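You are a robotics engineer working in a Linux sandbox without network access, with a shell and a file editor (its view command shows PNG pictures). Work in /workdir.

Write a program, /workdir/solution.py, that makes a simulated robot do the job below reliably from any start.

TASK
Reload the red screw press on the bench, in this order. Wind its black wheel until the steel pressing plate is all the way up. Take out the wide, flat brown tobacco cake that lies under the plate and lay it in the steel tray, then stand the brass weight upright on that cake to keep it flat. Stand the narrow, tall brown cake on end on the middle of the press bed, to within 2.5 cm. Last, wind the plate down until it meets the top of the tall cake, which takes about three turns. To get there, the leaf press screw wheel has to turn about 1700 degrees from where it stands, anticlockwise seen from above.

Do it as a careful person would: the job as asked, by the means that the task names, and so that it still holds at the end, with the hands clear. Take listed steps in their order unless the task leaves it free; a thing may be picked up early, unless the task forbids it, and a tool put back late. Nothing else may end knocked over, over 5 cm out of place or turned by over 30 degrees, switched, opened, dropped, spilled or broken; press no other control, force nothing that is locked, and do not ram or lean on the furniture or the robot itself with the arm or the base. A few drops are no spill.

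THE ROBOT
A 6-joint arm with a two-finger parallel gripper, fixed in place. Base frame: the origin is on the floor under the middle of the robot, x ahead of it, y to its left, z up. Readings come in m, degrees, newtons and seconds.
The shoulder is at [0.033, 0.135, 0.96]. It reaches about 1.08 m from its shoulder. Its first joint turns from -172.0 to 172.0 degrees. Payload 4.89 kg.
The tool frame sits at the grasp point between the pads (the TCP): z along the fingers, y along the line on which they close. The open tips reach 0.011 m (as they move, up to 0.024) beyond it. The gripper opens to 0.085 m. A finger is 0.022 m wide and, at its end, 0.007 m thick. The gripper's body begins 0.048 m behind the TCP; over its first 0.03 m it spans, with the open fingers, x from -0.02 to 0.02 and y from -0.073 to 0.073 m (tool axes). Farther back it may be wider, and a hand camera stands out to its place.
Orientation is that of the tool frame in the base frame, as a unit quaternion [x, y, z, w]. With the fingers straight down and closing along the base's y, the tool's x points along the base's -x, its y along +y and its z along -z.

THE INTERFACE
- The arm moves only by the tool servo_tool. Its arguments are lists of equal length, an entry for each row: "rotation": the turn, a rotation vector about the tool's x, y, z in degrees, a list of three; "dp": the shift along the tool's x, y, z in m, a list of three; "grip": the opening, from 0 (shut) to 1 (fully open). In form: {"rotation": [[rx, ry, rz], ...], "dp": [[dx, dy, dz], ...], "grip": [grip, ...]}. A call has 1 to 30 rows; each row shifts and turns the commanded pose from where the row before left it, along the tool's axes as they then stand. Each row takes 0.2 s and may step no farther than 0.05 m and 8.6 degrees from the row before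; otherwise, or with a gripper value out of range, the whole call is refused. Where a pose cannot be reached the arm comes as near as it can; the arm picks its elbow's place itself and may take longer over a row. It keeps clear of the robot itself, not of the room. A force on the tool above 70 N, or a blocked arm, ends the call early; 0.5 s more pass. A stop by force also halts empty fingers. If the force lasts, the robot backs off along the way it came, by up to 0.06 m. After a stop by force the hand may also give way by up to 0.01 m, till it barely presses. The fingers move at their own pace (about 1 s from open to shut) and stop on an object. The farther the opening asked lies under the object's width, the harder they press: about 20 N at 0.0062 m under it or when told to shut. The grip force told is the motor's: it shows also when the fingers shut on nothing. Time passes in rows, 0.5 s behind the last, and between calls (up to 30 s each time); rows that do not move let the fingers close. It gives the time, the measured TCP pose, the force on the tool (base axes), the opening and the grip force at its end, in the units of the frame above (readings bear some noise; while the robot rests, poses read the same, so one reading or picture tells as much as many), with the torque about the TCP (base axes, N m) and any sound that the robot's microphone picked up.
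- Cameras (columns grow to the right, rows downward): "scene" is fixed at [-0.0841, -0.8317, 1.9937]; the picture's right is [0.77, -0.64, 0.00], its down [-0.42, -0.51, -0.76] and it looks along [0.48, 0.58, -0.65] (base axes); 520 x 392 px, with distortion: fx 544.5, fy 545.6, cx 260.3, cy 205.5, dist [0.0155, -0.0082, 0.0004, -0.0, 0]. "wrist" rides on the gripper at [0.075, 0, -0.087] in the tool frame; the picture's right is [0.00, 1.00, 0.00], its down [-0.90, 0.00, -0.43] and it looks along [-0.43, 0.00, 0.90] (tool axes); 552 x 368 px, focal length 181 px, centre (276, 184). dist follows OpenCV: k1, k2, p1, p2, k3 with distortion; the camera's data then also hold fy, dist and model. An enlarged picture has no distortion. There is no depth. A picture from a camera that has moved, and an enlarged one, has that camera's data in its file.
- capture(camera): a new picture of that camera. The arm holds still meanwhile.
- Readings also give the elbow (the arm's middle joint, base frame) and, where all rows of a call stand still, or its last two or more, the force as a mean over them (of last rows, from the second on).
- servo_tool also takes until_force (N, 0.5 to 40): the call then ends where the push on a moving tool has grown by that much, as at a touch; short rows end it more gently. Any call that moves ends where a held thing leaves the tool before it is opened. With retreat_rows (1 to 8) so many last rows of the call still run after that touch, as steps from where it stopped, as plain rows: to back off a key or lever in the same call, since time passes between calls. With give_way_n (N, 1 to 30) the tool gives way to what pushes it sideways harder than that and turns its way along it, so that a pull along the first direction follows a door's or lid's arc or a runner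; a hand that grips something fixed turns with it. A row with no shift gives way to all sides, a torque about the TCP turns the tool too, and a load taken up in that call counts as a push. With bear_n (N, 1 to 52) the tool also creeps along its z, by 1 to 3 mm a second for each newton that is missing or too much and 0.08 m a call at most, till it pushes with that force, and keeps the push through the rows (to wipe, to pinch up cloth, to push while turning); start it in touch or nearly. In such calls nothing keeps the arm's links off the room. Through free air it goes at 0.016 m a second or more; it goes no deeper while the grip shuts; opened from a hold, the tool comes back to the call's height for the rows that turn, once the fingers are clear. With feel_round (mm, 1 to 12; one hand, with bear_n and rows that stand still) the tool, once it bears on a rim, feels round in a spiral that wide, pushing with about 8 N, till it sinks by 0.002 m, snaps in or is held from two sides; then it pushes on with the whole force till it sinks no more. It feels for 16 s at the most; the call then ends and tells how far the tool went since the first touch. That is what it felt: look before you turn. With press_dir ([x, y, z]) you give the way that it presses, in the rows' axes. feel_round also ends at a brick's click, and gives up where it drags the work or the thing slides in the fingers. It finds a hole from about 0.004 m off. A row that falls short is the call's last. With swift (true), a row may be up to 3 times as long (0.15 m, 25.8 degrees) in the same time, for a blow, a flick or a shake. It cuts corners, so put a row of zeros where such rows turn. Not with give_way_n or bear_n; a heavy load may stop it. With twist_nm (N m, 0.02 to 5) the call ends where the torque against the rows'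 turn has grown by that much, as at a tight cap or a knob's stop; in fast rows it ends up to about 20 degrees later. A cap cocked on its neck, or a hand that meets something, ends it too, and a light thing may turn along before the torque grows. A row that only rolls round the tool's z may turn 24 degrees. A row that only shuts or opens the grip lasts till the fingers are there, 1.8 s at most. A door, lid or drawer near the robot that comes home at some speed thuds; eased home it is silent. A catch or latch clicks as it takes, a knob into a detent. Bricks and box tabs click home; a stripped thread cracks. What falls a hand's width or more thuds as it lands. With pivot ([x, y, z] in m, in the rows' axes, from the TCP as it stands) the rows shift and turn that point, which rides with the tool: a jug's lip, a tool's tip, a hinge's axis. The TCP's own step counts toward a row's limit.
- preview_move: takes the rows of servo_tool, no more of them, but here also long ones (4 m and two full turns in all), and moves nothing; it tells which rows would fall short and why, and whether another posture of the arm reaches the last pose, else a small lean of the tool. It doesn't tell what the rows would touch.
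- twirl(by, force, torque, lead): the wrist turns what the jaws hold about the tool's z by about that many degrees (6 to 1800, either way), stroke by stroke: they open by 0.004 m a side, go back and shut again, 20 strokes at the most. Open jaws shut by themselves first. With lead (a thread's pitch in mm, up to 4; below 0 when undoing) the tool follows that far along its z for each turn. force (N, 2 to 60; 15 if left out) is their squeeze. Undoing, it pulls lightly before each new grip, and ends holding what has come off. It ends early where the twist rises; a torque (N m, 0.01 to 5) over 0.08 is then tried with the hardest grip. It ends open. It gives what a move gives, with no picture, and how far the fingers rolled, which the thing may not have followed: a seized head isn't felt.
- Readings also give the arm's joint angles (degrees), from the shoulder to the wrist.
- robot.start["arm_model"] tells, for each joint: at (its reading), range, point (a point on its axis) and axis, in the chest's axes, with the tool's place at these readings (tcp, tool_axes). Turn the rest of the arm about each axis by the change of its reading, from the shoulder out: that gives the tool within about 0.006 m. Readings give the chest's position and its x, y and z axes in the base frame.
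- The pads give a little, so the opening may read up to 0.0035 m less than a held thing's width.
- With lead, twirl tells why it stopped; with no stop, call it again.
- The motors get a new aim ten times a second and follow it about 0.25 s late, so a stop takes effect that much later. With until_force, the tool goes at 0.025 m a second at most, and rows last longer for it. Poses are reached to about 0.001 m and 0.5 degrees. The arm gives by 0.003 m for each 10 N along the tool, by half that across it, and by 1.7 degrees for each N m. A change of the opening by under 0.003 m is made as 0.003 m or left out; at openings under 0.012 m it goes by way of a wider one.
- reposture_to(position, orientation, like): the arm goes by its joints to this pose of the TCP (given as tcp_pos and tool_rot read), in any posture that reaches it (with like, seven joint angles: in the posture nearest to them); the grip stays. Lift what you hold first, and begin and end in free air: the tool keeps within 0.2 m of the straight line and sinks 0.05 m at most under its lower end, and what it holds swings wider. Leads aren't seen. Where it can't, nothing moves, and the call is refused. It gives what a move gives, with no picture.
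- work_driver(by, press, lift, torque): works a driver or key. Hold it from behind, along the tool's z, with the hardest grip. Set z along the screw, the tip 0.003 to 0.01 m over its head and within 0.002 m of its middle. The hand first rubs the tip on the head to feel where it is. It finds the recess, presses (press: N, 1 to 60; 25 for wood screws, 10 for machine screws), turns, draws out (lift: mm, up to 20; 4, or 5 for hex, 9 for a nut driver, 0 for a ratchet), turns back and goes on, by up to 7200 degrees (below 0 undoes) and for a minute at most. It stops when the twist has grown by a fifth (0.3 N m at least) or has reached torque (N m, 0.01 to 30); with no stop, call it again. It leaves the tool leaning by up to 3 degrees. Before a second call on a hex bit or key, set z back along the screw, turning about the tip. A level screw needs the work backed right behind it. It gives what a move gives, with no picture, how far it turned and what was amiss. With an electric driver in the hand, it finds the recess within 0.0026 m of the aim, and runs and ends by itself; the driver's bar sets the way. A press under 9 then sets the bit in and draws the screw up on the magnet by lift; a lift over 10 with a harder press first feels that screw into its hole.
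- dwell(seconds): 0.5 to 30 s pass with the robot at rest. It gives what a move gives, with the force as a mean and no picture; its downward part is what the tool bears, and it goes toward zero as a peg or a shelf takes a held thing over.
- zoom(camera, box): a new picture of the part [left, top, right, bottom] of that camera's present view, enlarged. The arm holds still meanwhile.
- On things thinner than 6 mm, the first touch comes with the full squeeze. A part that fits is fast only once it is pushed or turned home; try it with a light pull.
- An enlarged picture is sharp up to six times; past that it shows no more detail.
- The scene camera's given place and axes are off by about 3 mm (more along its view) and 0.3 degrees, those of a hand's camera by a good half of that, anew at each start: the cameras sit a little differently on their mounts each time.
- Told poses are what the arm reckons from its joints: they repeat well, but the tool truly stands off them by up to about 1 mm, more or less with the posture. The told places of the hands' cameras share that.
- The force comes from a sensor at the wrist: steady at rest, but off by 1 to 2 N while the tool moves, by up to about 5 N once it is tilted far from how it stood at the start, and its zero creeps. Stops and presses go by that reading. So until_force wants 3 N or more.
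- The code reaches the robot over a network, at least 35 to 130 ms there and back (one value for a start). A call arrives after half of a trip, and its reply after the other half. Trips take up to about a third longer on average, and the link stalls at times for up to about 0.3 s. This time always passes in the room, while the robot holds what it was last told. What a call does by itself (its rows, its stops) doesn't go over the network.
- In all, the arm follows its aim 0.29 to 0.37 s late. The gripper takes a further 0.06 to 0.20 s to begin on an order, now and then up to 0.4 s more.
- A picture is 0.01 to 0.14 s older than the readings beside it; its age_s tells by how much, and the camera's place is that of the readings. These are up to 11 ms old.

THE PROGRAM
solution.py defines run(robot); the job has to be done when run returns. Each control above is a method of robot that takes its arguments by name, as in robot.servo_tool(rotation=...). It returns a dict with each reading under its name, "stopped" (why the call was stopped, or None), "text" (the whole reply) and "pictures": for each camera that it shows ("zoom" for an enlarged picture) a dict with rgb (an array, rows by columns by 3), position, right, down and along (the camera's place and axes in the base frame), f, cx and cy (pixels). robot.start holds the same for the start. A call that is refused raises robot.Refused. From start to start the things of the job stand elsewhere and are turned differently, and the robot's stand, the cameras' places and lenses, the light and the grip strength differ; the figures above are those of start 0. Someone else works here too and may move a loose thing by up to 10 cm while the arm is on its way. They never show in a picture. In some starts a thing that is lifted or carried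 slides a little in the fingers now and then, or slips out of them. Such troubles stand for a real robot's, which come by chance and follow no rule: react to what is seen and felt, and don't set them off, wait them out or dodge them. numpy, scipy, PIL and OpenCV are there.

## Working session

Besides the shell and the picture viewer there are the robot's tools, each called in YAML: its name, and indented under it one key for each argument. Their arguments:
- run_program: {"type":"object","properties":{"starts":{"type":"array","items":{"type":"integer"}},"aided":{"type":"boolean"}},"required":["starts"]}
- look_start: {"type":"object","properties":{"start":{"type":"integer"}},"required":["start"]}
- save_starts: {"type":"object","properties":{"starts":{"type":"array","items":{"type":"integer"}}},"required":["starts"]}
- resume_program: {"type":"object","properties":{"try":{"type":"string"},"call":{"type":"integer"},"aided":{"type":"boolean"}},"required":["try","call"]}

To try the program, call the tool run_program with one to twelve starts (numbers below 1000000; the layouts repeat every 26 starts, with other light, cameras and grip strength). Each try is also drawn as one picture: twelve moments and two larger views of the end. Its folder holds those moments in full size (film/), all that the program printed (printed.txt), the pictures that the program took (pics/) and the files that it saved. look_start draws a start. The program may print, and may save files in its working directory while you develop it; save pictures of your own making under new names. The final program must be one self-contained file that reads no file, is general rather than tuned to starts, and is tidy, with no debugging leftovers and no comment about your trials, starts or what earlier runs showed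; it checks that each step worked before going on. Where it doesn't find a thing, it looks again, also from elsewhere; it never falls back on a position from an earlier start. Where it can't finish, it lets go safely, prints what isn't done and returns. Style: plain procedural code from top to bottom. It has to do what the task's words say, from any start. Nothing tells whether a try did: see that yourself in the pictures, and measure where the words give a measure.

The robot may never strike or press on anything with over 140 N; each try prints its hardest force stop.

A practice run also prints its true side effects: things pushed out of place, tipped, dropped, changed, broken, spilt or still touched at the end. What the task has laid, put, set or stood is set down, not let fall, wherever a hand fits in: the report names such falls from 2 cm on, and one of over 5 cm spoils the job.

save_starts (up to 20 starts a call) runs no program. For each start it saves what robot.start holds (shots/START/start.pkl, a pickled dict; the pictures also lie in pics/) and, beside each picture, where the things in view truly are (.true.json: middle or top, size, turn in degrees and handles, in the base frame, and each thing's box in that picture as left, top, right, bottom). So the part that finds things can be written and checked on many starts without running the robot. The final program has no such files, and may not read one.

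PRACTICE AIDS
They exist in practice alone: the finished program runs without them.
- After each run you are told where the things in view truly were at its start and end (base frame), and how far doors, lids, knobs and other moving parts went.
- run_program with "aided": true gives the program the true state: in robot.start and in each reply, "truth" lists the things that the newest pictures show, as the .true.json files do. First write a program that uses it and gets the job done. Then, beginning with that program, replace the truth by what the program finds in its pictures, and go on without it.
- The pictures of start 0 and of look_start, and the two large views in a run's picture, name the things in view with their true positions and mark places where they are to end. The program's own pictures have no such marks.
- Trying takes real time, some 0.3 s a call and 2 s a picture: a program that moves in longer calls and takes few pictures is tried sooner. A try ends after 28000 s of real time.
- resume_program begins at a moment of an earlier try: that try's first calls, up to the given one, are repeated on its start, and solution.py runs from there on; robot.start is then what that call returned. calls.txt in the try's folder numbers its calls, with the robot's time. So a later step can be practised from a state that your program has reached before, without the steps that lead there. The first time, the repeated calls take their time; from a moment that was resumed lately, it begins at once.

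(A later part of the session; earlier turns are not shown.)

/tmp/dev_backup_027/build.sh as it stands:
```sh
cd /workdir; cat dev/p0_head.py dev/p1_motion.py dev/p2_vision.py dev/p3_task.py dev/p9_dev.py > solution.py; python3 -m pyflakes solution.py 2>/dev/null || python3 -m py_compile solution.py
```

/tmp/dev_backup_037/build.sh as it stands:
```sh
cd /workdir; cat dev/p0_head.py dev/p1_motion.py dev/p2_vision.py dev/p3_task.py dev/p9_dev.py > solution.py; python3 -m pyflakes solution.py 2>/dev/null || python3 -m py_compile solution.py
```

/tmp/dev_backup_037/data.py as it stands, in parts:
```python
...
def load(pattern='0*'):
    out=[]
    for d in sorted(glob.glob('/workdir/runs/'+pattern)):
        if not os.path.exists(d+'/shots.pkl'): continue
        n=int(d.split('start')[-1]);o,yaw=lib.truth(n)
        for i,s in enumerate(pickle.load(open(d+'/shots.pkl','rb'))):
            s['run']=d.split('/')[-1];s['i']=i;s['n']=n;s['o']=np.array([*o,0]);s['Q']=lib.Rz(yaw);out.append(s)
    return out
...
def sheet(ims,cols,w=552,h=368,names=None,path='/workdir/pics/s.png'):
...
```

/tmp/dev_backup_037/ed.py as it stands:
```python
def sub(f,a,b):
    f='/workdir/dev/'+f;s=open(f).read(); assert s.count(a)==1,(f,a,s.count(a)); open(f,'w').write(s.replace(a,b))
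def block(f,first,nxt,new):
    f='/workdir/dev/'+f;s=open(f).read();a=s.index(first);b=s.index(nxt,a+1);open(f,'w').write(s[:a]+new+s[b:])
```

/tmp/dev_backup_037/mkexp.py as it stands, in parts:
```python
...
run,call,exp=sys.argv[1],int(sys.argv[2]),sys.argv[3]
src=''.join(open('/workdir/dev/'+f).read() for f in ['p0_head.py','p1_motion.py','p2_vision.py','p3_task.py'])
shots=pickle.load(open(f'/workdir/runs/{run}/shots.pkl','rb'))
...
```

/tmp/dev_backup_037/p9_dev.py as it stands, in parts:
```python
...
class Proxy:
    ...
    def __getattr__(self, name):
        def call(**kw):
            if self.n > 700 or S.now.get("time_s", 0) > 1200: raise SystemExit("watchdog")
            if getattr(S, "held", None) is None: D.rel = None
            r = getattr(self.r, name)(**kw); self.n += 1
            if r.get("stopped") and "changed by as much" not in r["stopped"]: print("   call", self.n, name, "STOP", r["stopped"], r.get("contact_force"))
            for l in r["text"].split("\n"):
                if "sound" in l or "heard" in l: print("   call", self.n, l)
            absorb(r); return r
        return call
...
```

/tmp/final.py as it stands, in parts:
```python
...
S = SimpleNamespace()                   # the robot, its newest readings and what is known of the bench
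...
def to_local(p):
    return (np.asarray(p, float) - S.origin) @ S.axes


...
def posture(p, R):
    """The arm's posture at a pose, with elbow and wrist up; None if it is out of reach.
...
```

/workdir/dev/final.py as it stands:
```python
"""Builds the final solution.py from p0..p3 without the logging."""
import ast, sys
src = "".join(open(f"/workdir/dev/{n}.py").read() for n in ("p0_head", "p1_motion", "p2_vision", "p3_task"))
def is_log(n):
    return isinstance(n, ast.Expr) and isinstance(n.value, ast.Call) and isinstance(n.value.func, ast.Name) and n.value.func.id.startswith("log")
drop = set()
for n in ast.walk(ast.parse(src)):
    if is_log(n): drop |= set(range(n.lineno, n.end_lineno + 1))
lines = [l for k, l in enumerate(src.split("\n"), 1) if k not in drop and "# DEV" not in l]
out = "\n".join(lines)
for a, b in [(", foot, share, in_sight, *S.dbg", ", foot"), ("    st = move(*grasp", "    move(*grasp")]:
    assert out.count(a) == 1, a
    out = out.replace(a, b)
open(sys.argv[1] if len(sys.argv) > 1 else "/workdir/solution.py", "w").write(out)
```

View /tmp/sheet.png

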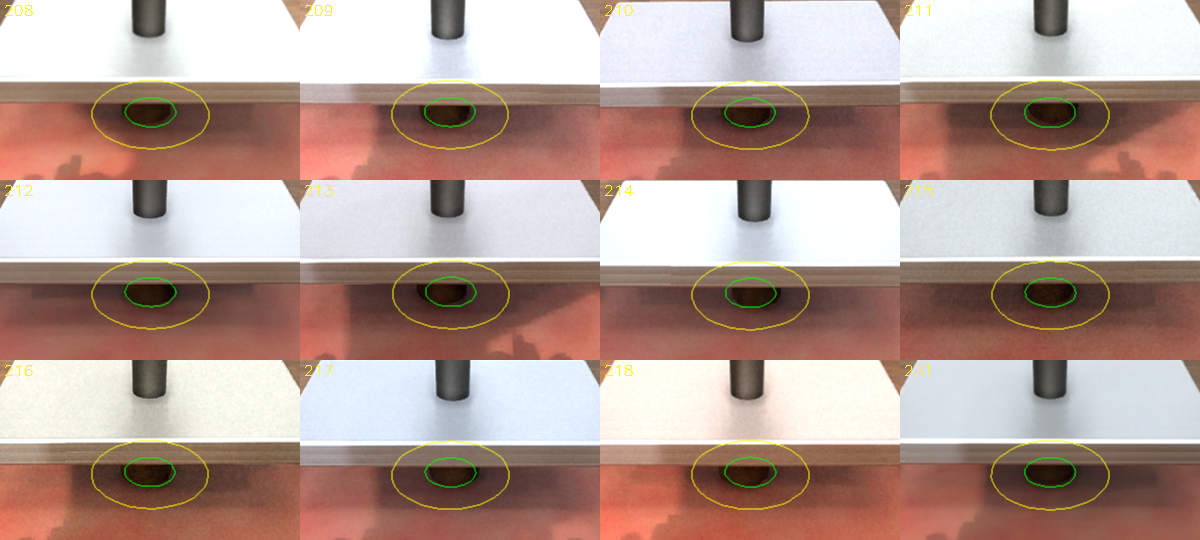

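run_program:
  starts: [219,220,221,222,223,224,225,226,227,228,229,230]

```text
start 219: the program ran to its end; ended at 283 s after 157 calls; force stops 0; side effects: none; picture: runs/039_start219/film.png
truly, at the start (base frame, m): leaf press screw wheel middle [0.616, -0.43, 1.119], turned to 1700.0 degrees (shut 0.0, open 2240.0); parts tray top [0.396, -0.594, 0.824], turned 135.0 degrees; test weight middle [0.353, -0.354, 0.851], turned 45.0 degrees; pressed tobacco cake middle [0.467, -0.255, 0.842], turned 45.0 degrees
truly, at the end (base frame, m): leaf press screw wheel middle [0.6, -0.429, 1.119], turned to 1094.6 degrees (shut 0.0, open 2240.0); pressed tobacco cake middle [0.384, -0.581, 0.836], turned 30.0 degrees; parts tray top [0.396, -0.594, 0.824], turned 135.0 degrees; test weight middle [0.386, -0.581, 0.879], turned 56.0 degrees; parts tray middle [0.396, -0.594, 0.835], turned 135.0 degrees; leaf press platen middle [0.608, -0.424, 0.912], slid to 0.0274 (shut 0.0, open 0.056); gloves drawer middle [0.456, -0.385, 0.701], slid to 0.0 (shut 0.0, open 0.348); leaf conditioner door middle [0.048, -0.715, 0.993], turned to 0.0 degrees (shut 0.0, open 110.0)
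truly, parts that move: leaf press screw wheel turns from 0 (shut) to 2240 (open) degrees: 1700 at the start, -0 to 1700 on the way, 1094.6 at the end; leaf press needle turns from 0 (shut) to 180 (open) degrees: -0 at the start, -0 to -0 on the way, -0 at the end; leaf press platen slides from 0 (shut) to 56 (open) mm: 42.5 at the start, 0 to 42.5 on the way, 27.4 at the end; gloves drawer slides from 0 (shut) to 348 (open) mm: 0 at the start, 0 to 0 on the way, 0 at the end; leaf conditioner door turns from 0 (shut) to 110 (open) degrees: 0 at the start, 0 to 0 on the way, 0 at the end; tags drawer slides from 0 (shut) to 348 (open) mm: 0 at the start, 0 to 0 on the way, 0 at the end
The press is reloaded.

start 220: the program ran to its end; ended at 334 s after 172 calls; force stops 0; side effects: none; picture: runs/039_start220/film.png
truly, at the start (base frame, m): leaf press screw wheel middle [0.739, 0.332, 1.119], turned to 1700.0 degrees (shut 0.0, open 2240.0); parts tray top [0.7, 0.06, 0.824], turned -180.0 degrees; test weight middle [0.5, 0.2, 0.851], turned 90.0 degrees; pressed tobacco cake middle [0.51, 0.35, 0.842], turned 90.0 degrees
truly, at the end (base frame, m): leaf press screw wheel middle [0.728, 0.321, 1.119], turned to 1094.8 degrees (shut 0.0, open 2240.0); pressed tobacco cake middle [0.682, 0.06, 0.836], turned 49.0 degrees; parts tray top [0.7, 0.06, 0.824], turned -180.0 degrees; test weight middle [0.681, 0.06, 0.879], turned 43.0 degrees; parts tray middle [0.7, 0.06, 0.835], turned -180.0 degrees; leaf conditioner door middle [0.539, -0.271, 0.993], turned to 0.0 degrees (shut 0.0, open 110.0); gloves drawer middle [0.595, 0.25, 0.701], slid to 0.0 (shut 0.0, open 0.348); leaf press platen middle [0.73, 0.33, 0.912],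 slid to 0.0274 (shut 0.0, open 0.056)
truly, parts that move: leaf press screw wheel turns from 0 (shut) to 2240 (open) degrees: 1700 at the start, -0 to 1700.3 on the way, 1094.8 at the end; leaf press needle turns from 0 (shut) to 180 (open) degrees: -0 at the start, -0 to -0 on the way, -0 at the end; leaf press platen slides from 0 (shut) to 56 (open) mm: 42.5 at the start, 0 to 42.5 on the way, 27.4 at the end; gloves drawer slides from 0 (shut) to 348 (open) mm: 0 at the start, 0 to 0 on the way, 0 at the end; leaf conditioner door turns from 0 (shut) to 110 (open) degrees: 0 at the start, 0 to 0 on the way, 0 at the end; tags drawer slides from 0 (shut) to 348 (open) mm: 0 at the start, 0 to 0 on the way, 0 at the end
The press is reloaded.

start 221: the program ran to its end; ended at 280 s after 151 calls; force stops 0; side effects: none; picture: runs/039_start221/film.png
truly, at the start (base frame, m): leaf press screw wheel middle [0.686, -0.359, 1.119], turned to 1700.0 degrees (shut 0.0, open 2240.0); parts tray top [0.467, -0.523, 0.824], turned 135.0 degrees; test weight middle [0.424, -0.283, 0.851], turned 45.0 degrees; pressed tobacco cake middle [0.537, -0.184, 0.842], turned 45.0 degrees
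truly, at the end (base frame, m): leaf press screw wheel middle [0.671, -0.358, 1.119], turned to 1094.4 degrees (shut 0.0, open 2240.0); pressed tobacco cake middle [0.455, -0.511, 0.836], turned 54.0 degrees; parts tray top [0.467, -0.523, 0.824], turned 135.0 degrees; test weight middle [0.455, -0.51, 0.879], turned 39.0 degrees; parts tray middle [0.467, -0.523, 0.835], turned 135.0 degrees; gloves drawer middle [0.527, -0.314, 0.701], slid to 0.0 (shut 0.0, open 0.348); leaf press platen middle [0.679, -0.354, 0.912], slid to 0.0274 (shut 0.0, open 0.056); leaf conditioner door middle [0.119, -0.644, 0.993], turned to 0.0 degrees (shut 0.0, open 110.0)
truly, parts that move: leaf press screw wheel turns from 0 (shut) to 2240 (open) degrees: 1700 at the start, -0 to 1700 on the way, 1094.4 at the end; leaf press needle turns from 0 (shut) to 180 (open) degrees: -0 at the start, -0 to -0 on the way, -0 at the end; leaf press platen slides from 0 (shut) to 56 (open) mm: 42.5 at the start, 0 to 42.5 on the way, 27.4 at the end; gloves drawer slides from 0 (shut) to 348 (open) mm: 0 at the start, 0 to 0 on the way, 0 at the end; leaf conditioner door turns from 0 (shut) to 110 (open) degrees: 0 at the start, 0 to 0 on the way, 0 at the end; tags drawer slides from 0 (shut) to 348 (open) mm: 0 at the start, 0 to 0 on the way, 0 at the end
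The press is reloaded.

start 222: the program ran to its end; ended at 290 s after 151 calls; force stops 0; side effects: none; picture: runs/039_start222/film.png
truly, at the start (base frame, m): leaf press screw wheel middle [0.789, -0.118, 1.119], turned to 1700.0 degrees (shut 0.0, open 2240.0); parts tray top [0.75, -0.39, 0.824], turned 180.0 degrees; test weight middle [0.55, -0.25, 0.851], turned 90.0 degrees; pressed tobacco cake middle [0.56, -0.1, 0.842], turned 90.0 degrees
truly, at the end (base frame, m): leaf press screw wheel middle [0.778, -0.129, 1.119], turned to 1093.4 degrees (shut 0.0, open 2240.0); pressed tobacco cake middle [0.734, -0.39, 0.836], turned 30.0 degrees; parts tray top [0.75, -0.39, 0.824], turned -180.0 degrees; test weight middle [0.736, -0.387, 0.879], turned 88.0 degrees; parts tray middle [0.75, -0.39, 0.835], turned -180.0 degrees; leaf press platen middle [0.78, -0.12, 0.912], slid to 0.0273 (shut 0.0, open 0.056); leaf conditioner door middle [0.589, -0.721, 0.993], turned to 0.0 degrees (shut 0.0, open 110.0)
truly, parts that move: leaf press screw wheel turns from 0 (shut) to 2240 (open) degrees: 1700 at the start, -0 to 1700 on the way, 1093.4 at the end; leaf press needle turns from 0 (shut) to 180 (open) degrees: -0 at the start, -0 to -0 on the way, -0 at the end; leaf press platen slides from 0 (shut) to 56 (open) mm: 42.5 at the start, 0 to 42.5 on the way, 27.3 at the end; gloves drawer slides from 0 (shut) to 348 (open) mm: 0 at the start, 0 to 0 on the way, 0 at the end; leaf conditioner door turns from 0 (shut) to 110 (open) degrees: 0 at the start, 0 to 0 on the way, 0 at the end; tags drawer slides from 0 (shut) to 348 (open) mm: 0 at the start, 0 to 0 on the way, 0 at the end
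The press is reloaded.

start 223: the program ran to its end; ended at 182 s after 96 calls; force stops 0; side effects: none; picture: runs/039_start223/film.png
truly, at the start (base frame, m): leaf press screw wheel middle [0.394, 0.651, 1.119], turned to 1700.0 degrees (shut 0.0, open 2240.0); parts tray top [0.559, 0.431, 0.824], turned -135.0 degrees; test weight middle [0.318, 0.389, 0.851], turned 135.0 degrees; pressed tobacco cake middle [0.219, 0.502, 0.842], turned 135.0 degrees
truly, at the end (base frame, m): leaf press screw wheel middle [0.395, 0.637, 1.119], turned to -0.0 degrees (shut 0.0, open 2240.0); pressed tobacco cake middle [0.544, 0.418, 0.836], turned 143.0 degrees; parts tray top [0.559, 0.431, 0.824], turned -135.0 degrees; test weight middle [0.358, 0.4, 0.851], turned 76.0 degrees; pressed tobacco cake middle [0.219, 0.502, 0.842], turned 135.0 degrees; leaf press bed top [0.389, 0.643, 0.85], turned -45.0 degrees; gloves drawer middle [0.35, 0.491, 0.701], slid to 0.0 (shut 0.0, open 0.348); parts tray middle [0.559, 0.431, 0.835], turned -135.0 degrees; leaf press platen middle [0.389, 0.643, 0.94], slid to 0.0 (shut 0.0, open 0.056); leaf conditioner door middle [0.679, 0.083, 0.993], turned to 0.0 degrees (shut 0.0, open 110.0)
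truly, parts that move: leaf press screw wheel turns from 0 (shut) to 2240 (open) degrees: 1700 at the start, 0 to 1700 on the way, -0 at the end; leaf press platen slides from 0 (shut) to 56 (open) mm: 42.5 at the start, 0 to 42.5 on the way, 0 at the end; leaf press needle turns from 0 (shut) to 180 (open) degrees: -0 at the start, -0 to -0 on the way, -0 at the end; gloves drawer slides from 0 (shut) to 348 (open) mm: 0 at the start, 0 to 0 on the way, 0 at the end; leaf conditioner door turns from 0 (shut) to 110 (open) degrees: 0 at the start, 0 to 0 on the way, 0 at the end; tags drawer slides from 0 (shut) to 348 (open) mm: 0 at the start, 0 to 0 on the way, 0 at the end
Stopped: the arm was stopped on its way: a pose was out of reach. Not done: stand the weight on it, stand the tall cake on the bed, wind the plate down, check the tray.

start 224: the program ran to its end; ended at 288 s after 157 calls; force stops 0; side effects: none; picture: runs/039_start224/film.png
truly, at the start (base frame, m): leaf press screw wheel middle [0.686, -0.288, 1.119], turned to 1700.0 degrees (shut 0.0, open 2240.0); pressed tobacco cake middle [0.679, -0.283, 0.862], turned 45.0 degrees; parts tray top [0.467, -0.453, 0.824], turned 135.0 degrees; test weight middle [0.424, -0.212, 0.851], turned 45.0 degrees; pressed tobacco cake middle [0.537, -0.113, 0.842], turned 45.0 degrees; leaf press bed top [0.679, -0.283, 0.85], turned -135.0 degrees
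truly, at the end (base frame, m): leaf press screw wheel middle [0.671, -0.288, 1.119], turned to 1094.7 degrees (shut 0.0, open 2240.0); pressed tobacco cake middle [0.452, -0.437, 0.836], turned 54.0 degrees; parts tray top [0.467, -0.453, 0.824], turned 135.0 degrees; test weight middle [0.452, -0.434, 0.879], turned 39.0 degrees; pressed tobacco cake middle [0.681, -0.282, 0.872], turned -11.0 degrees; leaf press bed top [0.679, -0.283, 0.85], turned -135.0 degrees; parts tray middle [0.467, -0.453, 0.835], turned 135.0 degrees; gloves drawer middle [0.527, -0.244, 0.701], slid to 0.0 (shut 0.0, open 0.348); leaf press platen middle [0.679, -0.283, 0.912], slid to 0.0274 (shut 0.0, open 0.056); leaf conditioner door middle [0.119, -0.573, 0.993], turned to 0.0 degrees (shut 0.0, open 110.0)
truly, parts that move: leaf press screw wheel turns from 0 (shut) to 2240 (open) degrees: 1700 at the start, 0 to 1700 on the way, 1094.7 at the end; leaf press needle turns from 0 (shut) to 180 (open) degrees: -0 at the start, -0 to -0 on the way, -0 at the end; leaf press platen slides from 0 (shut) to 56 (open) mm: 42.5 at the start, 0 to 42.5 on the way, 27.4 at the end; gloves drawer slides from 0 (shut) to 348 (open) mm: 0 at the start, 0 to 0 on the way, 0 at the end; leaf conditioner door turns from 0 (shut) to 110 (open) degrees: 0 at the start, 0 to 0 on the way, 0 at the end; tags drawer slides from 0 (shut) to 348 (open) mm: 0 at the start, 0 to 0 on the way, 0 at the end
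The press is reloaded.

start 225: the program ran to its end; ended at 283 s after 149 calls; force stops 0; side effects: none; picture: runs/039_start225/film.png
truly, at the start (base frame, m): leaf press screw wheel middle [0.43, 0.686, 1.119], turned to 1700.0 degrees (shut 0.0, open 2240.0); parts tray top [0.594, 0.467, 0.824], turned -135.0 degrees; test weight middle [0.354, 0.424, 0.851], turned 135.0 degrees; pressed tobacco cake middle [0.255, 0.537, 0.842], turned 135.0 degrees
truly, at the end (base frame, m): leaf press screw wheel middle [0.429, 0.671, 1.119], turned to 1094.7 degrees (shut 0.0, open 2240.0); pressed tobacco cake middle [0.582, 0.452, 0.836], turned 142.0 degrees; parts tray top [0.594, 0.467, 0.824], turned -135.0 degrees; test weight middle [0.583, 0.45, 0.879], turned 104.0 degrees; pressed tobacco cake middle [0.425, 0.678, 0.872], turned 102.0 degrees; parts tray middle [0.594, 0.467, 0.835], turned -135.0 degrees; gloves drawer middle [0.385, 0.527, 0.701], slid to 0.0 (shut 0.0, open 0.348); leaf press platen middle [0.424, 0.679, 0.912], slid to 0.0274 (shut 0.0, open 0.056); leaf conditioner door middle [0.715, 0.119, 0.993], turned to 0.0 degrees (shut 0.0, open 110.0)
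truly, parts that move: leaf press screw wheel turns from 0 (shut) to 2240 (open) degrees: 1700 at the start, -0 to 1701.1 on the way, 1094.7 at the end; leaf press needle turns from 0 (shut) to 180 (open) degrees: -0 at the start, -0 to -0 on the way, -0 at the end; leaf press platen slides from 0 (shut) to 56 (open) mm: 42.5 at the start, 0 to 42.5 on the way, 27.4 at the end; gloves drawer slides from 0 (shut) to 348 (open) mm: 0 at the start, 0 to 0 on the way, 0 at the end; leaf conditioner door turns from 0 (shut) to 110 (open) degrees: 0 at the start, 0 to 0 on the way, 0 at the end; tags drawer slides from 0 (shut) to 348 (open) mm: 0 at the start, 0 to 0 on the way, 0 at the end
The press is reloaded.

start 226: the program ran to its end; ended at 293 s after 159 calls; force stops 0; side effects: none; picture: runs/039_start226/film.png
truly, at the start (base frame, m): leaf press screw wheel middle [0.839, 0.232, 1.119], turned to 1700.0 degrees (shut 0.0, open 2240.0); parts tray top [0.8, -0.04, 0.824], turned -180.0 degrees; test weight middle [0.6, 0.1, 0.851], turned 90.0 degrees; pressed tobacco cake middle [0.61, 0.25, 0.842], turned 90.0 degrees
truly, at the end (base frame, m): leaf press screw wheel middle [0.828, 0.221, 1.119], turned to 1094.4 degrees (shut 0.0, open 2240.0); pressed tobacco cake middle [0.779, -0.043, 0.836], turned 101.0 degrees; test weight middle [0.777, -0.045, 0.879], turned 62.0 degrees; parts tray middle [0.8, -0.04, 0.835], turned -180.0 degrees; gloves drawer middle [0.695, 0.15, 0.701], slid to 0.0 (shut 0.0, open 0.348); leaf press platen middle [0.83, 0.23, 0.912], slid to 0.0274 (shut 0.0, open 0.056); leaf conditioner door middle [0.64, -0.371, 0.993], turned to 0.0 degrees (shut 0.0, open 110.0)
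truly, parts that move: leaf press screw wheel turns from 0 (shut) to 2240 (open) degrees: 1700 at the start, -0 to 1702.1 on the way, 1094.4 at the end; leaf press needle turns from 0 (shut) to 180 (open) degrees: -0 at the start, -0 to -0 on the way, -0 at the end; leaf press platen slides from 0 (shut) to 56 (open) mm: 42.5 at the start, 0 to 42.6 on the way, 27.4 at the end; gloves drawer slides from 0 (shut) to 348 (open) mm: 0 at the start, 0 to 0 on the way, 0 at the end; leaf conditioner door turns from 0 (shut) to 110 (open) degrees: 0 at the start, 0 to 0 on the way, 0 at the end; tags drawer slides from 0 (shut) to 348 (open) mm: 0 at the start, 0 to 0 on the way, 0 at the end
The press is reloaded.

start 227: the program ran to its end; ended at 291 s after 158 calls; force stops 0; side effects: none; picture: runs/039_start227/film.png
truly, at the start (base frame, m): leaf press screw wheel middle [0.324, 0.722, 1.119], turned to 1700.0 degrees (shut 0.0, open 2240.0); pressed tobacco cake middle [0.318, 0.714, 0.862], turned 135.0 degrees; parts tray top [0.488, 0.502, 0.824], turned -135.0 degrees; test weight middle [0.247, 0.46, 0.851], turned 135.0 degrees; pressed tobacco cake middle [0.148, 0.573, 0.842], turned 135.0 degrees; leaf press bed top [0.318, 0.714, 0.85], turned -45.0 degrees
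truly, at the end (base frame, m): leaf press screw wheel middle [0.323, 0.706, 1.119], turned to 1094.5 degrees (shut 0.0, open 2240.0); pressed tobacco cake middle [0.475, 0.489, 0.836], turned 135.0 degrees; parts tray top [0.488, 0.502, 0.824], turned -135.0 degrees; test weight middle [0.473, 0.487, 0.879], turned 97.0 degrees; pressed tobacco cake middle [0.318, 0.716, 0.872], turned 78.0 degrees; leaf press bed top [0.318, 0.714, 0.85], turned -45.0 degrees; parts tray middle [0.488, 0.502, 0.835], turned -135.0 degrees; leaf conditioner door middle [0.609, 0.154, 0.993], turned to 0.0 degrees (shut 0.0, open 110.0); gloves drawer middle [0.279, 0.562, 0.701], slid to 0.0 (shut 0.0, open 0.348); leaf press platen middle [0.318, 0.714, 0.912], slid to 0.0274 (shut 0.0, open 0.056)
truly, parts that move: leaf press screw wheel turns from 0 (shut) to 2240 (open) degrees: 1700 at the start, -0 to 1700.8 on the way, 1094.5 at the end; leaf press needle turns from 0 (shut) to 180 (open) degrees: -0 at the start, -0 to -0 on the way, -0 at the end; leaf press platen slides from 0 (shut) to 56 (open) mm: 42.5 at the start, 0 to 42.5 on the way, 27.4 at the end; gloves drawer slides from 0 (shut) to 348 (open) mm: 0 at the start, 0 to 0 on the way, 0 at the end; leaf conditioner door turns from 0 (shut) to 110 (open) degrees: 0 at the start, 0 to 0 on the way, 0 at the end; tags drawer slides from 0 (shut) to 348 (open) mm: 0 at the start, 0 to 0 on the way, 0 at the end
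The press is reloaded.

start 228: the program ran to its end; ended at 307 s after 166 calls; force stops 0; side effects: none; picture: runs/039_start228/film.png
truly, at the start (base frame, m): leaf press screw wheel middle [0.739, 0.332, 1.119], turned to 1700.0 degrees (shut 0.0, open 2240.0); parts tray top [0.7, 0.06, 0.824], turned -180.0 degrees; test weight middle [0.5, 0.2, 0.851], turned 90.0 degrees; pressed tobacco cake middle [0.51, 0.35, 0.842], turned 90.0 degrees
truly, at the end (base frame, m): leaf press screw wheel middle [0.728, 0.321, 1.119], turned to 1094.6 degrees (shut 0.0, open 2240.0); pressed tobacco cake middle [0.68, 0.06, 0.836], turned 89.0 degrees; parts tray top [0.7, 0.06, 0.824], turned -180.0 degrees; test weight middle [0.677, 0.061, 0.879], turned 40.0 degrees; parts tray middle [0.7, 0.06, 0.835], turned -180.0 degrees; leaf conditioner door middle [0.539, -0.271, 0.993], turned to 0.0 degrees (shut 0.0, open 110.0); gloves drawer middle [0.595, 0.25, 0.701], slid to 0.0 (shut 0.0, open 0.348); leaf press platen middle [0.73, 0.33, 0.912], slid to 0.0274 (shut 0.0, open 0.056)
truly, parts that move: leaf press screw wheel turns from 0 (shut) to 2240 (open) degrees: 1700 at the start, -0 to 1700 on the way, 1094.6 at the end; leaf press needle turns from 0 (shut) to 180 (open) degrees: -0 at the start, -0 to -0 on the way, -0 at the end; leaf press platen slides from 0 (shut) to 56 (open) mm: 42.5 at the start, 0 to 42.5 on the way, 27.4 at the end; gloves drawer slides from 0 (shut) to 348 (open) mm: 0 at the start, 0 to 0 on the way, 0 at the end; leaf conditioner door turns from 0 (shut) to 110 (open) degrees: 0 at the start, 0 to 0 on the way, 0 at the end; tags drawer slides from 0 (shut) to 348 (open) mm: 0 at the start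, 0 to 0 on the way, 0 at the end
The press is reloaded.

start 229: the program ran to its end; ended at 276 s after 158 calls; force stops 0; side effects: none; picture: runs/039_start229/film.png
truly, at the start (base frame, m): leaf press screw wheel middle [0.686, -0.359, 1.119], turned to 1700.0 degrees (shut 0.0, open 2240.0); parts tray top [0.467, -0.523, 0.824], turned 135.0 degrees; test weight middle [0.424, -0.283, 0.851], turned 45.0 degrees; pressed tobacco cake middle [0.537, -0.184, 0.842], turned 45.0 degrees
truly, at the end (base frame, m): leaf press screw wheel middle [0.671, -0.358, 1.119], turned to 1094.6 degrees (shut 0.0, open 2240.0); pressed tobacco cake middle [0.455, -0.51, 0.836], turned 56.0 degrees; test weight middle [0.459, -0.508, 0.879], turned 39.0 degrees; parts tray middle [0.467, -0.523, 0.835], turned 135.0 degrees; gloves drawer middle [0.527, -0.314, 0.701], slid to 0.0 (shut 0.0, open 0.348); leaf press platen middle [0.679, -0.354, 0.912], slid to 0.0274 (shut 0.0, open 0.056); leaf conditioner door middle [0.119, -0.644, 0.993], turned to 0.0 degrees (shut 0.0, open 110.0)
truly, parts that move: leaf press screw wheel turns from 0 (shut) to 2240 (open) degrees: 1700 at the start, -0 to 1700 on the way, 1094.6 at the end; leaf press needle turns from 0 (shut) to 180 (open) degrees: -0 at the start, -0 to -0 on the way, -0 at the end; leaf press platen slides from 0 (shut) to 56 (open) mm: 42.5 at the start, 0 to 42.5 on the way, 27.4 at the end; gloves drawer slides from 0 (shut) to 348 (open) mm: 0 at the start, 0 to 0 on the way, 0 at the end; leaf conditioner door turns from 0 (shut) to 110 (open) degrees: 0 at the start, 0 to 0 on the way, 0 at the end; tags drawer slides from 0 (shut) to 348 (open) mm: 0 at the start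, 0 to 0 on the way, 0 at the end
The press is reloaded.

start 230: the program ran to its end; ended at 302 s after 159 calls; force stops 0; side effects: none; picture: runs/039_start230/film.png
truly, at the start (base frame, m): leaf press screw wheel middle [0.686, -0.288, 1.119], turned to 1700.0 degrees (shut 0.0, open 2240.0); parts tray top [0.467, -0.453, 0.824], turned 135.0 degrees; test weight middle [0.424, -0.212, 0.851], turned 45.0 degrees; pressed tobacco cake middle [0.537, -0.113, 0.842], turned 45.0 degrees; leaf conditioner door middle [0.119, -0.573, 0.993], turned to 0.0 degrees (shut 0.0, open 110.0)
truly, at the end (base frame, m): leaf press screw wheel middle [0.671, -0.288, 1.119], turned to 1094.4 degrees (shut 0.0, open 2240.0); pressed tobacco cake middle [0.452, -0.44, 0.836], turned 50.0 degrees; parts tray top [0.467, -0.453, 0.824], turned 135.0 degrees; test weight middle [0.451, -0.44, 0.879], turned 38.0 degrees; parts tray middle [0.467, -0.453, 0.835], turned 135.0 degrees; gloves drawer middle [0.527, -0.244, 0.701], slid to 0.0 (shut 0.0, open 0.348); leaf press platen middle [0.679, -0.283, 0.912], slid to 0.0274 (shut 0.0, open 0.056); leaf conditioner door middle [0.119, -0.573, 0.993], turned to 0.0 degrees (shut 0.0, open 110.0)
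truly, parts that move: leaf press screw wheel turns from 0 (shut) to 2240 (open) degrees: 1700 at the start, -0 to 1700.3 on the way, 1094.4 at the end; leaf conditioner door turns from 0 (shut) to 110 (open) degrees: 0 at the start, 0 to 0 on the way, 0 at the end; leaf press needle turns from 0 (shut) to 180 (open) degrees: -0 at the start, -0 to -0 on the way, -0 at the end; leaf press platen slides from 0 (shut) to 56 (open) mm: 42.5 at the start, 0 to 42.5 on the way, 27.4 at the end; gloves drawer slides from 0 (shut) to 348 (open) mm: 0 at the start, 0 to 0 on the way, 0 at the end; tags drawer slides from 0 (shut) to 348 (open) mm: 0 at the start, 0 to 0 on the way, 0 at the end
The press is reloaded.
```

```bash
cd /workdir; tail -22 runs/039_start223/calls.txt; cat dev/mkexp.py; sh dev/build.sh; cat > /tmp/x.py <<'EOF'
EOF
python3 - <<'EOF'
import sys; sys.path.insert(0,'/workdir/dev')
from ed import sub
sub('p9_dev.py','''            for l in r["text"].split("\\n"):
''','''            if "out of reach" in r["text"]: print("   call", self.n, "REACH", r["text"], "joints before", S.now.get("joint angles"))
            for l in r["text"].split("\\n"):
''')
EOF
sh dev/build.sh
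```

```text
75 150.5 s zoom
76 152.2 s servo_tool
77 152.3 s zoom
78 153.9 s servo_tool
79 154.0 s zoom
80 157.1 s servo_tool
81 159.4 s servo_tool
82 163.0 s servo_tool
83 164.7 s servo_tool
84 167.0 s servo_tool
85 168.5 s servo_tool
86 171.4 s servo_tool
87 171.5 s zoom
88 173.1 s servo_tool
89 174.0 s servo_tool
90 175.0 s servo_tool
91 175.1 s zoom
92 177.7 s servo_tool
93 178.7 s servo_tool
94 178.8 s zoom
95 180.7 s servo_tool
96 181.6 s servo_tool
"""python3 dev/mkexp.py RUN CALL EXPERIMENT.py: builds a solution.py for resume_program; the experiment defines run()."""
import sys,pickle,base64
run,call,exp=sys.argv[1],int(sys.argv[2]),sys.argv[3]
src=''.join(open('/workdir/dev/'+f).read() for f in ['p0_head.py','p1_motion.py','p2_vision.py','p3_task.py'])
shots=pickle.load(open(f'/workdir/runs/{run}/shots.pkl','rb'))
later=[s for s in shots if s['call']>=call and 'state' in s and 'arm' in s['state']]
s=later[0] if later else shots[-1]
print('state from call',s['call'],'t',s['label'],'held',s['state'].get('held'),s['state'].get('foot'))
blob=base64.b64encode(pickle.dumps(s['state'])).decode()
src+=f'''
def resume(robot):
    import pickle, base64
    vars(S).update(pickle.loads(base64.b64decode("{blob}")))
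    S.robot, S.now = robot, robot.start
    if not hasattr(S, "mishaps"): S.mishaps = {{thing.name: 0 for thing in THINGS}}
    if not hasattr(S, "fallen"): S.fallen = {{thing.name: 0 for thing in THINGS}}
    if S.held is not None: S.held = [t for t in THINGS if t.name == S.held.name][0]
    S.grip = min(1.0, robot.start["finger_gap"] / FULL_GAP) if robot.start["grip_force"] < 5 else 0.0
    note_aim(*tool_pose())
'''+open(exp).read()+open('/workdir/dev/p9_dev.py').read()
open('/workdir/solution.py','w').write(src)
```

run_program:
  starts: [223]
  aided: true

```text
start 223: the program ran to its end; ended at 177 s after 93 calls; force stops 0; side effects: none; picture: runs/040_start223/film.png
truly, at the start (base frame, m): leaf press screw wheel middle [0.394, 0.651, 1.119], turned to 1700.0 degrees (shut 0.0, open 2240.0); parts tray top [0.559, 0.431, 0.824], turned -135.0 degrees; test weight middle [0.318, 0.389, 0.851], turned 135.0 degrees; pressed tobacco cake middle [0.219, 0.502, 0.842], turned 135.0 degrees
truly, at the end (base frame, m): leaf press screw wheel middle [0.395, 0.637, 1.119], turned to -0.0 degrees (shut 0.0, open 2240.0); pressed tobacco cake middle [0.544, 0.418, 0.836], turned 142.0 degrees; parts tray top [0.559, 0.431, 0.824], turned -135.0 degrees; test weight middle [0.34, 0.381, 0.851], turned 99.0 degrees; pressed tobacco cake middle [0.219, 0.502, 0.842], turned 135.0 degrees; leaf press bed top [0.389, 0.643, 0.85], turned -45.0 degrees; gloves drawer middle [0.35, 0.491, 0.701], slid to 0.0 (shut 0.0, open 0.348); parts tray middle [0.559, 0.431, 0.835], turned -135.0 degrees; leaf press platen middle [0.389, 0.643, 0.94], slid to 0.0 (shut 0.0, open 0.056); leaf conditioner door middle [0.679, 0.083, 0.993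], turned to 0.0 degrees (shut 0.0, open 110.0)
truly, parts that move: leaf press screw wheel turns from 0 (shut) to 2240 (open) degrees: 1700 at the start, -0 to 1700 on the way, -0 at the end; leaf press platen slides from 0 (shut) to 56 (open) mm: 42.5 at the start, 0 to 42.5 on the way, 0 at the end; leaf press needle turns from 0 (shut) to 180 (open) degrees: -0 at the start, -0 to -0 on the way, -0 at the end; gloves drawer slides from 0 (shut) to 348 (open) mm: 0 at the start, 0 to 0 on the way, 0 at the end; leaf conditioner door turns from 0 (shut) to 110 (open) degrees: 0 at the start, 0 to 0 on the way, 0 at the end; tags drawer slides from 0 (shut) to 348 (open) mm: 0 at the start, 0 to 0 on the way, 0 at the end
Stopped: the arm was stopped on its way: a pose was out of reach. Not done: stand the weight on it, stand the tall cake on the bed, wind the plate down, check the tray. t 176.5 calls 92
```

```bash
cd /workdir; tail -32 runs/040_start223/log.txt | cut -c1-600
```

```text
[125.1] carry_over [-0.1682 -0.2343  0.8944] [-0.14   -0.2674  0.8944] 0.0089
[131.8] lower 0.0100 False [ 1.9794 -0.2861 -0.7   ] 0.0588
[134.4] lower -0.0004 True [ 2.0503 -0.2155 -0.1   ] 0.0588
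[139.2]   seen flat cake [-0.051 -0.269  0.824] [ 1.    1.   -0.1   0.23] err [-2.1  0.7  0. ]
[139.2] STEP stand the weight on it
[139.2]   miss weight [-0.229 -0.13   0.82 ]
[142.8]   tray [-0.032 -0.268  0.184] 1.00 0.98 True
[142.8]   seen flat cake [-0.053 -0.268  0.824] [ 1.    1.   -0.08  0.2 ] err [-3.7  2.2  0. ]
[142.8]   seen tall cake [-0.221  0.02   0.82 ] [ 1.    1.   -0.08  0.22] err [-1.7 -0.2  0. ]
[142.8]   seen weight [-0.23 -0.13  0.82] [ 1.    1.   -0.47  0.46] err [-0.4  0.1  0. ]
[142.8] plan weight [-0.2296 -0.1301  0.82  ] heading 27 dip 38 rise 0.000 room 0.0157
[147.2]   seen weight [-0.229 -0.129  0.82 ] [ 1.   1.  -0.5  0.5] err [0.5 1.1 0. ]
[148.8]   seen weight [-0.229 -0.129  0.82 ] [ 1.    1.   -0.5   0.48] err [0. 1. 0.]
[154.4] gap 0.0416 26.3 [ 1.3438  0.2099 -0.6   ]
[154.4] carry_over [-0.2345 -0.132   0.8988] [-0.1665 -0.2261  0.8988] 0.0186
   call 77 servo_tool STOP stopped in row 7: the held thing left the tool; the commanded pose is now the measured one [2.2, 2.9, 6.3]
      inhand weight [-41.3392   0.0983  31.0492] tilt 0 at [-0.2193 -0.1514  0.851 ] gap 0.0 t 157.1
[157.1] carry 0.0 [3.607  0.4891 6.3   ] stopped in row 7: the held thing left the tool; the commanded pose is now the measured one
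   call 92 REACH time_s: 176.5
tcp_pos: [0.3071, 0.2657, 0.9096]
tool_rot: [0.661, 0.511, 0.439, -0.331]
contact_force: [1.1, 2.9, 0.1]
ft_torque: [-0.13, 0.02, 0.05]
finger_gap: 0.0851
grip_force: 0.0
joint angles: [-28.1, 24.3, 0.0, 147.5, -35.5, -26.5, -120.7]
elbow: [0.2171, -0.0759, 1.3469]
out of reach, approached as far as the arm can: row 4 (row 4: the arm would meet the robot's body; short by 0.008 m and 4.0 degrees)
joints allow a turn about the tool's z of: [290.0, -50.0]
chest position: [0.0, -0.0002, 0.96]
chest axes: [[1.0, -0.0001, 0.0], [0.0001, 1.0, 0.0], [0.0, 0.0, 1.0]] joints before [-0.6, 7.6, 0.0, 124.4, -41.9, -45.2, -81.7]
Stopped: the arm was stopped on its way: a pose was out of reach. Not done: stand the weight on it, stand the tall cake on the bed, wind the plate down, check the tray.
```

```bash
cd /workdir; python3 - <<'EOF'
import cv2,glob,numpy as np
fs=sorted(glob.glob('/workdir/runs/040_start223/film/*')); print(fs[-4:])
im=cv2.imread('/workdir/runs/040_start223/film.png'); cv2.imwrite('/tmp/sheet.png',im[600:])
EOF
```

```text
['/workdir/runs/040_start223/film/08_125s.png', '/workdir/runs/040_start223/film/09_139s.png', '/workdir/runs/040_start223/film/10_167s.png', '/workdir/runs/040_start223/film/11_177s.png']
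```

View /tmp/sheet.png

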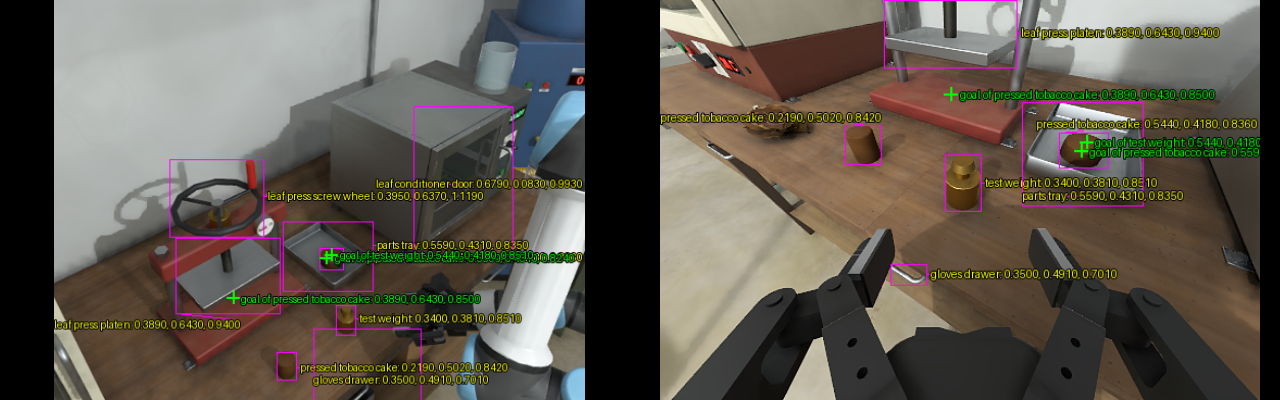

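```bash
cd /workdir; ls dev; cat > /tmp/q.py <<'EOF'
import pickle,numpy as np,importlib.util
from scipy.spatial.transform import Rotation
np.set_printoptions(precision=3,suppress=True,linewidth=160)
sp=importlib.util.spec_from_file_location('f','/tmp/final.py'); F=importlib.util.module_from_spec(sp); sp.loader.exec_module(F)
S=F.S
sh=pickle.load(open('/workdir/runs/040_start223/shots.pkl','rb'))
vars(S).update(sh[-1]['state']); print([s['call'] for s in sh][-6:], S.arm)
p=F.to_local([0.3071, 0.2657, 0.9096]); R=S.axes.T@Rotation.from_quat([0.661, 0.511, 0.439, -0.331]).as_matrix()
j,sp_,sl=F.posture(p,R); print(j,sl)
b=sp_[:,:3]@S.axes.T+S.origin
print(np.c_[b,sp_[:,3],np.hypot(*(b-S.arm.root)[:,:2].T)][[0,8,9,17,18,22,26,27,35,36,44,45,53]])
EOF
python3 /tmp/q.py; grep -l preview_move dev/*.py
```

```text
a_task.py
base.py
build.sh
data.py
e1.py
e2.py
e3.py
e4.py
ed.py
env.py
env2.py
fake.py
final.py
lib.py
m1.py
m2.py
m3.py
mkexp.py
p0_head.py
p1_motion.py
p2_vision.py
p3_task.py
p9_dev.py
rep.sh
sheet.py
show.py
stress.py
t_mast.py
t_mast2.py
t_plan.py
t_tip.py
t_up.py
tallcheck.py
x1.py
x10.py
x11.py
x12.py
x2.py
x3.py
x4.py
x5.py
x6.py
x7.py
x8.py
x9.py
[70, 72, 74, 84, 88, 91] namespace(root=array([ 0.06, -0.  ,  0.96]), side=array([0.   , 0.138, 0.138, 0.007, 0.007, 0.134, 0.134]), limits=array([[-170.,  170.],
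       [ -95.,  112.],
       [   0.,    0.],
       [   2.,  164.],
       [ -66.,  273.],
       [-170.,  170.],
       [-175.,  175.]]), upper=np.float64(0.42504042040225576), fore=np.float64(0.39199840560900245), wrist=np.float64(0.09999891), hand=np.float64(0.24209054000000002))
[ -28.029   24.219    0.     147.438  -35.472  -26.394 -120.46 ] 0.03642741453263653
[[ 0.125  0.122  0.96   0.06   0.138]
 [ 0.279  0.04   1.348  0.06   0.222]
 [ 0.288  0.057  1.348  0.062  0.235]
 [ 0.217 -0.076  1.348  0.062  0.175]
 [ 0.217 -0.076  1.348  0.045  0.175]
 [ 0.242 -0.089  1.154  0.045  0.203]
 [ 0.267 -0.103  0.96   0.045  0.231]
 [ 0.258 -0.12   0.96   0.044  0.232]
 [ 0.327  0.009  0.96   0.044  0.267]
 [ 0.343  0.001  0.951  0.044  0.283]
 [ 0.249  0.051  1.005  0.044  0.195]
 [ 0.244  0.034  1.013  0.04   0.187]
 [ 0.278  0.159  0.957  0.04   0.27 ]]
dev/x10.py
```

```bash
cd /workdir; python3 -c "
import cv2,numpy as np
a=cv2.imread('runs/040_start223/film/11_177s.png'); print(a.shape); cv2.imwrite('/tmp/sheet.png',a)"
```

```text
(400, 640, 3)
```

```bash
cd /workdir; cat dev/x10.py; cat dev/t_mast2.py | head -30; cat dev/fake.py | head -70
```

```text
def preview(poses):
    path = [aimed_pose()] + poses
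    steps = list(zip(path, path[1:]))
    r = S.robot.preview_move(dp=[((p1 - p0) @ R0).tolist() for (p0, R0), (p1, _) in steps],
            rotation=[Rotation.from_matrix(R0.T @ R1).as_rotvec(degrees=True).tolist() for (_, R0), (_, R1) in steps],
            grip=[S.grip] * len(steps))
    return r

def run(robot):
    resume(robot)
    root = to_local(S.arm.root)
    import re, pickle
    rng = np.random.default_rng(0)
    data = []
    while len(data) < 260:
        reach, z, dip, aside = rng.uniform(0.36, 0.85), rng.uniform(0.84, 1.32), rng.uniform(10, 65), rng.uniform(-35, 35)
        def pose(b):
            return np.r_[(root + reach * level(b))[:2], z], tool_axes(b + aside, dip)
        f = posture(*pose(60))
        if f is None: continue
        off = f[0][0] - 60
        way = -1 if len(data) < 200 else 1
        j1s = np.r_[-50, -50, -70, -80 - 2.0 * np.arange(26)] if way < 0 else np.r_[-50, -50, -20, 10, 40, 60, 70 + 3.0 * np.arange(23)]
        poses = [pose(j - off) for j in j1s]
        p0, R0 = aimed_pose()
        poses[0] = (root + turn_z(50) @ (p0 - root), turn_z(50) @ R0)
        r = preview(poses)
        m = re.search(r"row (\d+)", r.get("would fall short", ""))
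        k = int(m.group(1)) - 1 if m else None
        data.append((reach, z, dip, aside, off, way, j1s, k, r.get("would fall short", "")))
    pickle.dump((data, vars(S)["origin"], S.axes), open("mast.pkl", "wb"))
    g = grasp_pose(WEIGHT, np.array([-0.275, -0.1855, 0.82]), 4, 38)
    g = backed(g, 0.09); g = g[0] + up(0.04), g[1]
    follow(through([g], 0.04)); print(S.now["text"]); print(tool_pose()[0] - g[0], posture(*g)[0])
    g = g[0] + [0, -0.04, 0], g[1]
    follow(through([g], 0.04)); print(S.now["text"]); print(tool_pose()[0] - g[0], posture(*g)[0])
    follow([g]); print(S.now["text"]); print(tool_pose()[0] - g[0])
    g = g[0] + [0, 0.12, 0], g[1]
    follow(through([g], 0.04)); print(S.now["text"]); print(tool_pose()[0] - g[0], posture(*g)[0])
import pickle, numpy as np
src=''.join(open('/workdir/dev/'+f).read() for f in ['p0_head.py','p1_motion.py'])
exec(src)
np.set_printoptions(precision=3, suppress=True, linewidth=200)
shots=pickle.load(open('/workdir/runs/027_start75/shots.pkl','rb'))
vars(S).update([s for s in shots if s['call']>=82][0]['state'])
data,o,A=pickle.load(open('/workdir/runs/030_start75/mast.pkl','rb'))
root=to_local(S.arm.root)
ok=[];bad=[]
for reach,z,dip,aside,off,way,j1s,k,txt in data:
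    if k is None or k<3: continue
    def sph(j):
        b=j-off; f=posture(np.r_[(root + reach * level(b))[:2], z], tool_axes(b + aside, dip))
        if f is None: return None
        return np.c_[f[1][:,:3]@S.axes.T+S.origin,f[1][:,3]]
    a,b=sph(j1s[k-1]),sph(j1s[k])
    if a is None or b is None: continue
    ok.append(a);bad.append(b)
ok=np.array(ok);bad=np.array(bad);print(len(ok))
def dist(sp,x):
    d1=np.linalg.norm(sp[...,:2]-x[:2],axis=-1)-x[2]
    d2=np.linalg.norm(sp[...,:3]-x[3:6],axis=-1)-x[6]
    return (np.minimum(d1,d2)-sp[...,3]).min(axis=1)
def cost(x): return (np.maximum(-dist(ok,x),0)**2).sum()+(np.maximum(dist(bad,x),0)**2).sum()
from scipy.optimize import minimize
rng=np.random.default_rng(0);res=[]
for t in range(20):
    x=np.array([-0.2,-0.2,0.04,-0.15,-0.2,1.5,0.1])+rng.normal(size=7)*[.05,.05,.01,.05,.05,.08,.02]
    r=minimize(cost,x,method='Nelder-Mead',options=dict(maxfev=1500));res.append((r.fun,r.x))
for f,x in sorted(res,key=lambda r:r[0])[:4]: print(f,x,dist(ok,x).min(),dist(bad,x).max(), np.percentile(dist(bad,x),[50,90,97]))
"""Plans the handling with ideal sight and a stand-in robot, with the things moved about."""
exec(open('/workdir/dev/env2.py').read())
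LOG=[]
def log(*a): LOG.append(' '.join(map(str,a)))
def wheel_now(): return None
class Refused(Exception): pass
class W: pass
def support(name,xy):
    if name=='weight' and np.linalg.norm(xy-W.foot['flat cake'][:2])<.03: return W.foot['flat cake'][2]+.024
    if np.all(np.abs(xy)<[.09,.15]): return .85
    if np.all(np.abs(xy-W.tray[:2])<[.1,.07]): return .824
    return .82
def valid(t,xy,z):
    if z==.85:
        return np.all(np.abs(xy)<[.09-.008,.15-t.radius]) and all(np.linalg.norm(xy-[0,y])>t.radius+.013 for y in(-.128,.128))
    p=np.array([[*xy,.83]])
    if box_distance(p,BASE)[0]<t.radius or xy[0]<-.33+t.radius or any(box_distance(p,b)[0]<t.radius for b in FURNITURE[1:]): return False
    o=np.abs(xy-W.tray[:2])-[.1,.07]
    if corner_distance(o[0],o[1])<t.radius: return False
    return all(np.linalg.norm(xy-W.foot[u.name][:2])>t.radius+u.radius+.002 for u in THINGS if u is not t)
class Fake:
    Refused=Refused
    def __init__(s): s.gap=.085;s.held=None;s.n=0;s.room=1
    def rep(s,stop=None):
        return dict(time_s=0,tcp_pos=to_base(s.p).tolist(),tool_rot=Rotation.from_matrix(S.axes@s.R).as_quat().tolist(),contact_force=[0,0,0],finger_gap=s.gap,grip_force=0,stopped=stop,text='')
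    def servo_tool(s,dp,rotation,grip,until_force=None):
        assert 1<=len(dp)<=30;s.n+=1
        for d,r,g in zip(dp,rotation,grip):
            assert np.linalg.norm(d)<=.05 and np.linalg.norm(r)<=8.6 and 0<=g<=1
            s.p=s.p+s.R@d;s.R=s.R@Rotation.from_rotvec(r,degrees=True).as_matrix()
            if g>0: s.held=None;s.gap=g*.085
            elif s.held is None:
                s.gap=0
                for t in THINGS:
                    if np.linalg.norm((W.foot[t.name]-s.p)[:2])<.015: s.held=t;s.gap=2*t.radius-.001;s.rel=(W.foot[t.name]-s.p)@s.R
            if s.held:
                f=W.foot[s.held.name]=s.p+s.R@s.rel;pen=support(s.held.name,f[:2])-f[2]
                if pen>1e-5 and until_force: s.p[2]+=pen;f[2]+=pen;return s.rep("changed by as much; on the row's line")
            if posture(s.p,s.R) is None: W.notes.append('unreachable %s'%s.p)
        for t in THINGS:
            if t.name in W.moves and np.linalg.norm(s.p-W.foot[t.name])<.125 and S.target is t:
                for k in range(50):
                    f=W.foot[t.name];xy=f[:2]+W.moves[t.name]*level(W.rng.uniform(0,360))[:2]
                    if valid(t,xy,f[2]): W.foot[t.name]=np.r_[xy,f[2]];W.notes.append('%s->%s'%(t.name,xy.round(3)));break
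                del W.moves[t.name]
        return s.rep()
def look(around=None,size=.1): return None
def visible(f):
    p,R=tool_pose();c=((f-p)@R-OFF)@CAM
    return c[2]>0 and abs(c[0]/c[2])<1.4 and abs(c[1]/c[2])<.95
def sight(view,thing,near=up(0),within=1.0):
    f=W.foot[thing.name];ok=visible(f) and np.linalg.norm((f-near)[:2])<within
    if ok: S.foot[thing.name]=np.r_[f[:2],ground(thing,f[:2])]
    return ok
def sight_tray(view): S.tray=W.tray.copy();return True
_pick=pick
def pick(t,g): S.target=t;return _pick(t,g)
def drag_forward():
    W.notes.append('DRAG');W.foot['flat cake'][0]=-.014;look_from(FRONT)
def set_right(t): W.notes.append('INSPECT');S.mishaps[t.name]=0
_st=start(0);_w=_st['pictures']['wrist'];_Rt=Rotation.from_quat(_st['tool_rot']).as_matrix();CAM=_Rt.T@np.column_stack([_w['right'],_w['down'],_w['along']]);OFF=(_w['position']-_st['tcp_pos'])@_Rt
def trial(n,seed,dist):
    LOG.clear();o,yaw=lib.truth(n);S.origin=np.array([*o,0]);S.axes=turn_z(yaw);S.arm=measure_arm(start(n))
    W.rng=np.random.default_rng(seed);W.notes=[];W.tray=np.array([-.03,-.27,0])
    W.foot={'flat cake':up(.85),'tall cake':np.array([-.22,.02,.82]),'weight':np.array([-.23,-.13,.82])}
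    W.moves={THINGS[seed%3].name:dist} if dist else {}
    S.robot=r=Fake();S.grip,S.held,S.tray,S.foot,S.bench_yellow,S.plate_z,S.target=1.,None,W.tray.copy(),{k:v.copy() for k,v in W.foot.items()},0,PLATE_UP_Z,None
    S.mishaps={t.name:0 for t in THINGS};S.fallen=dict(S.mishaps)
    r.p,r.R=np.array(FRONT[0]),tool_axes(0,18);S.now=r.rep();note_aim(r.p,r.R)
    try:
```

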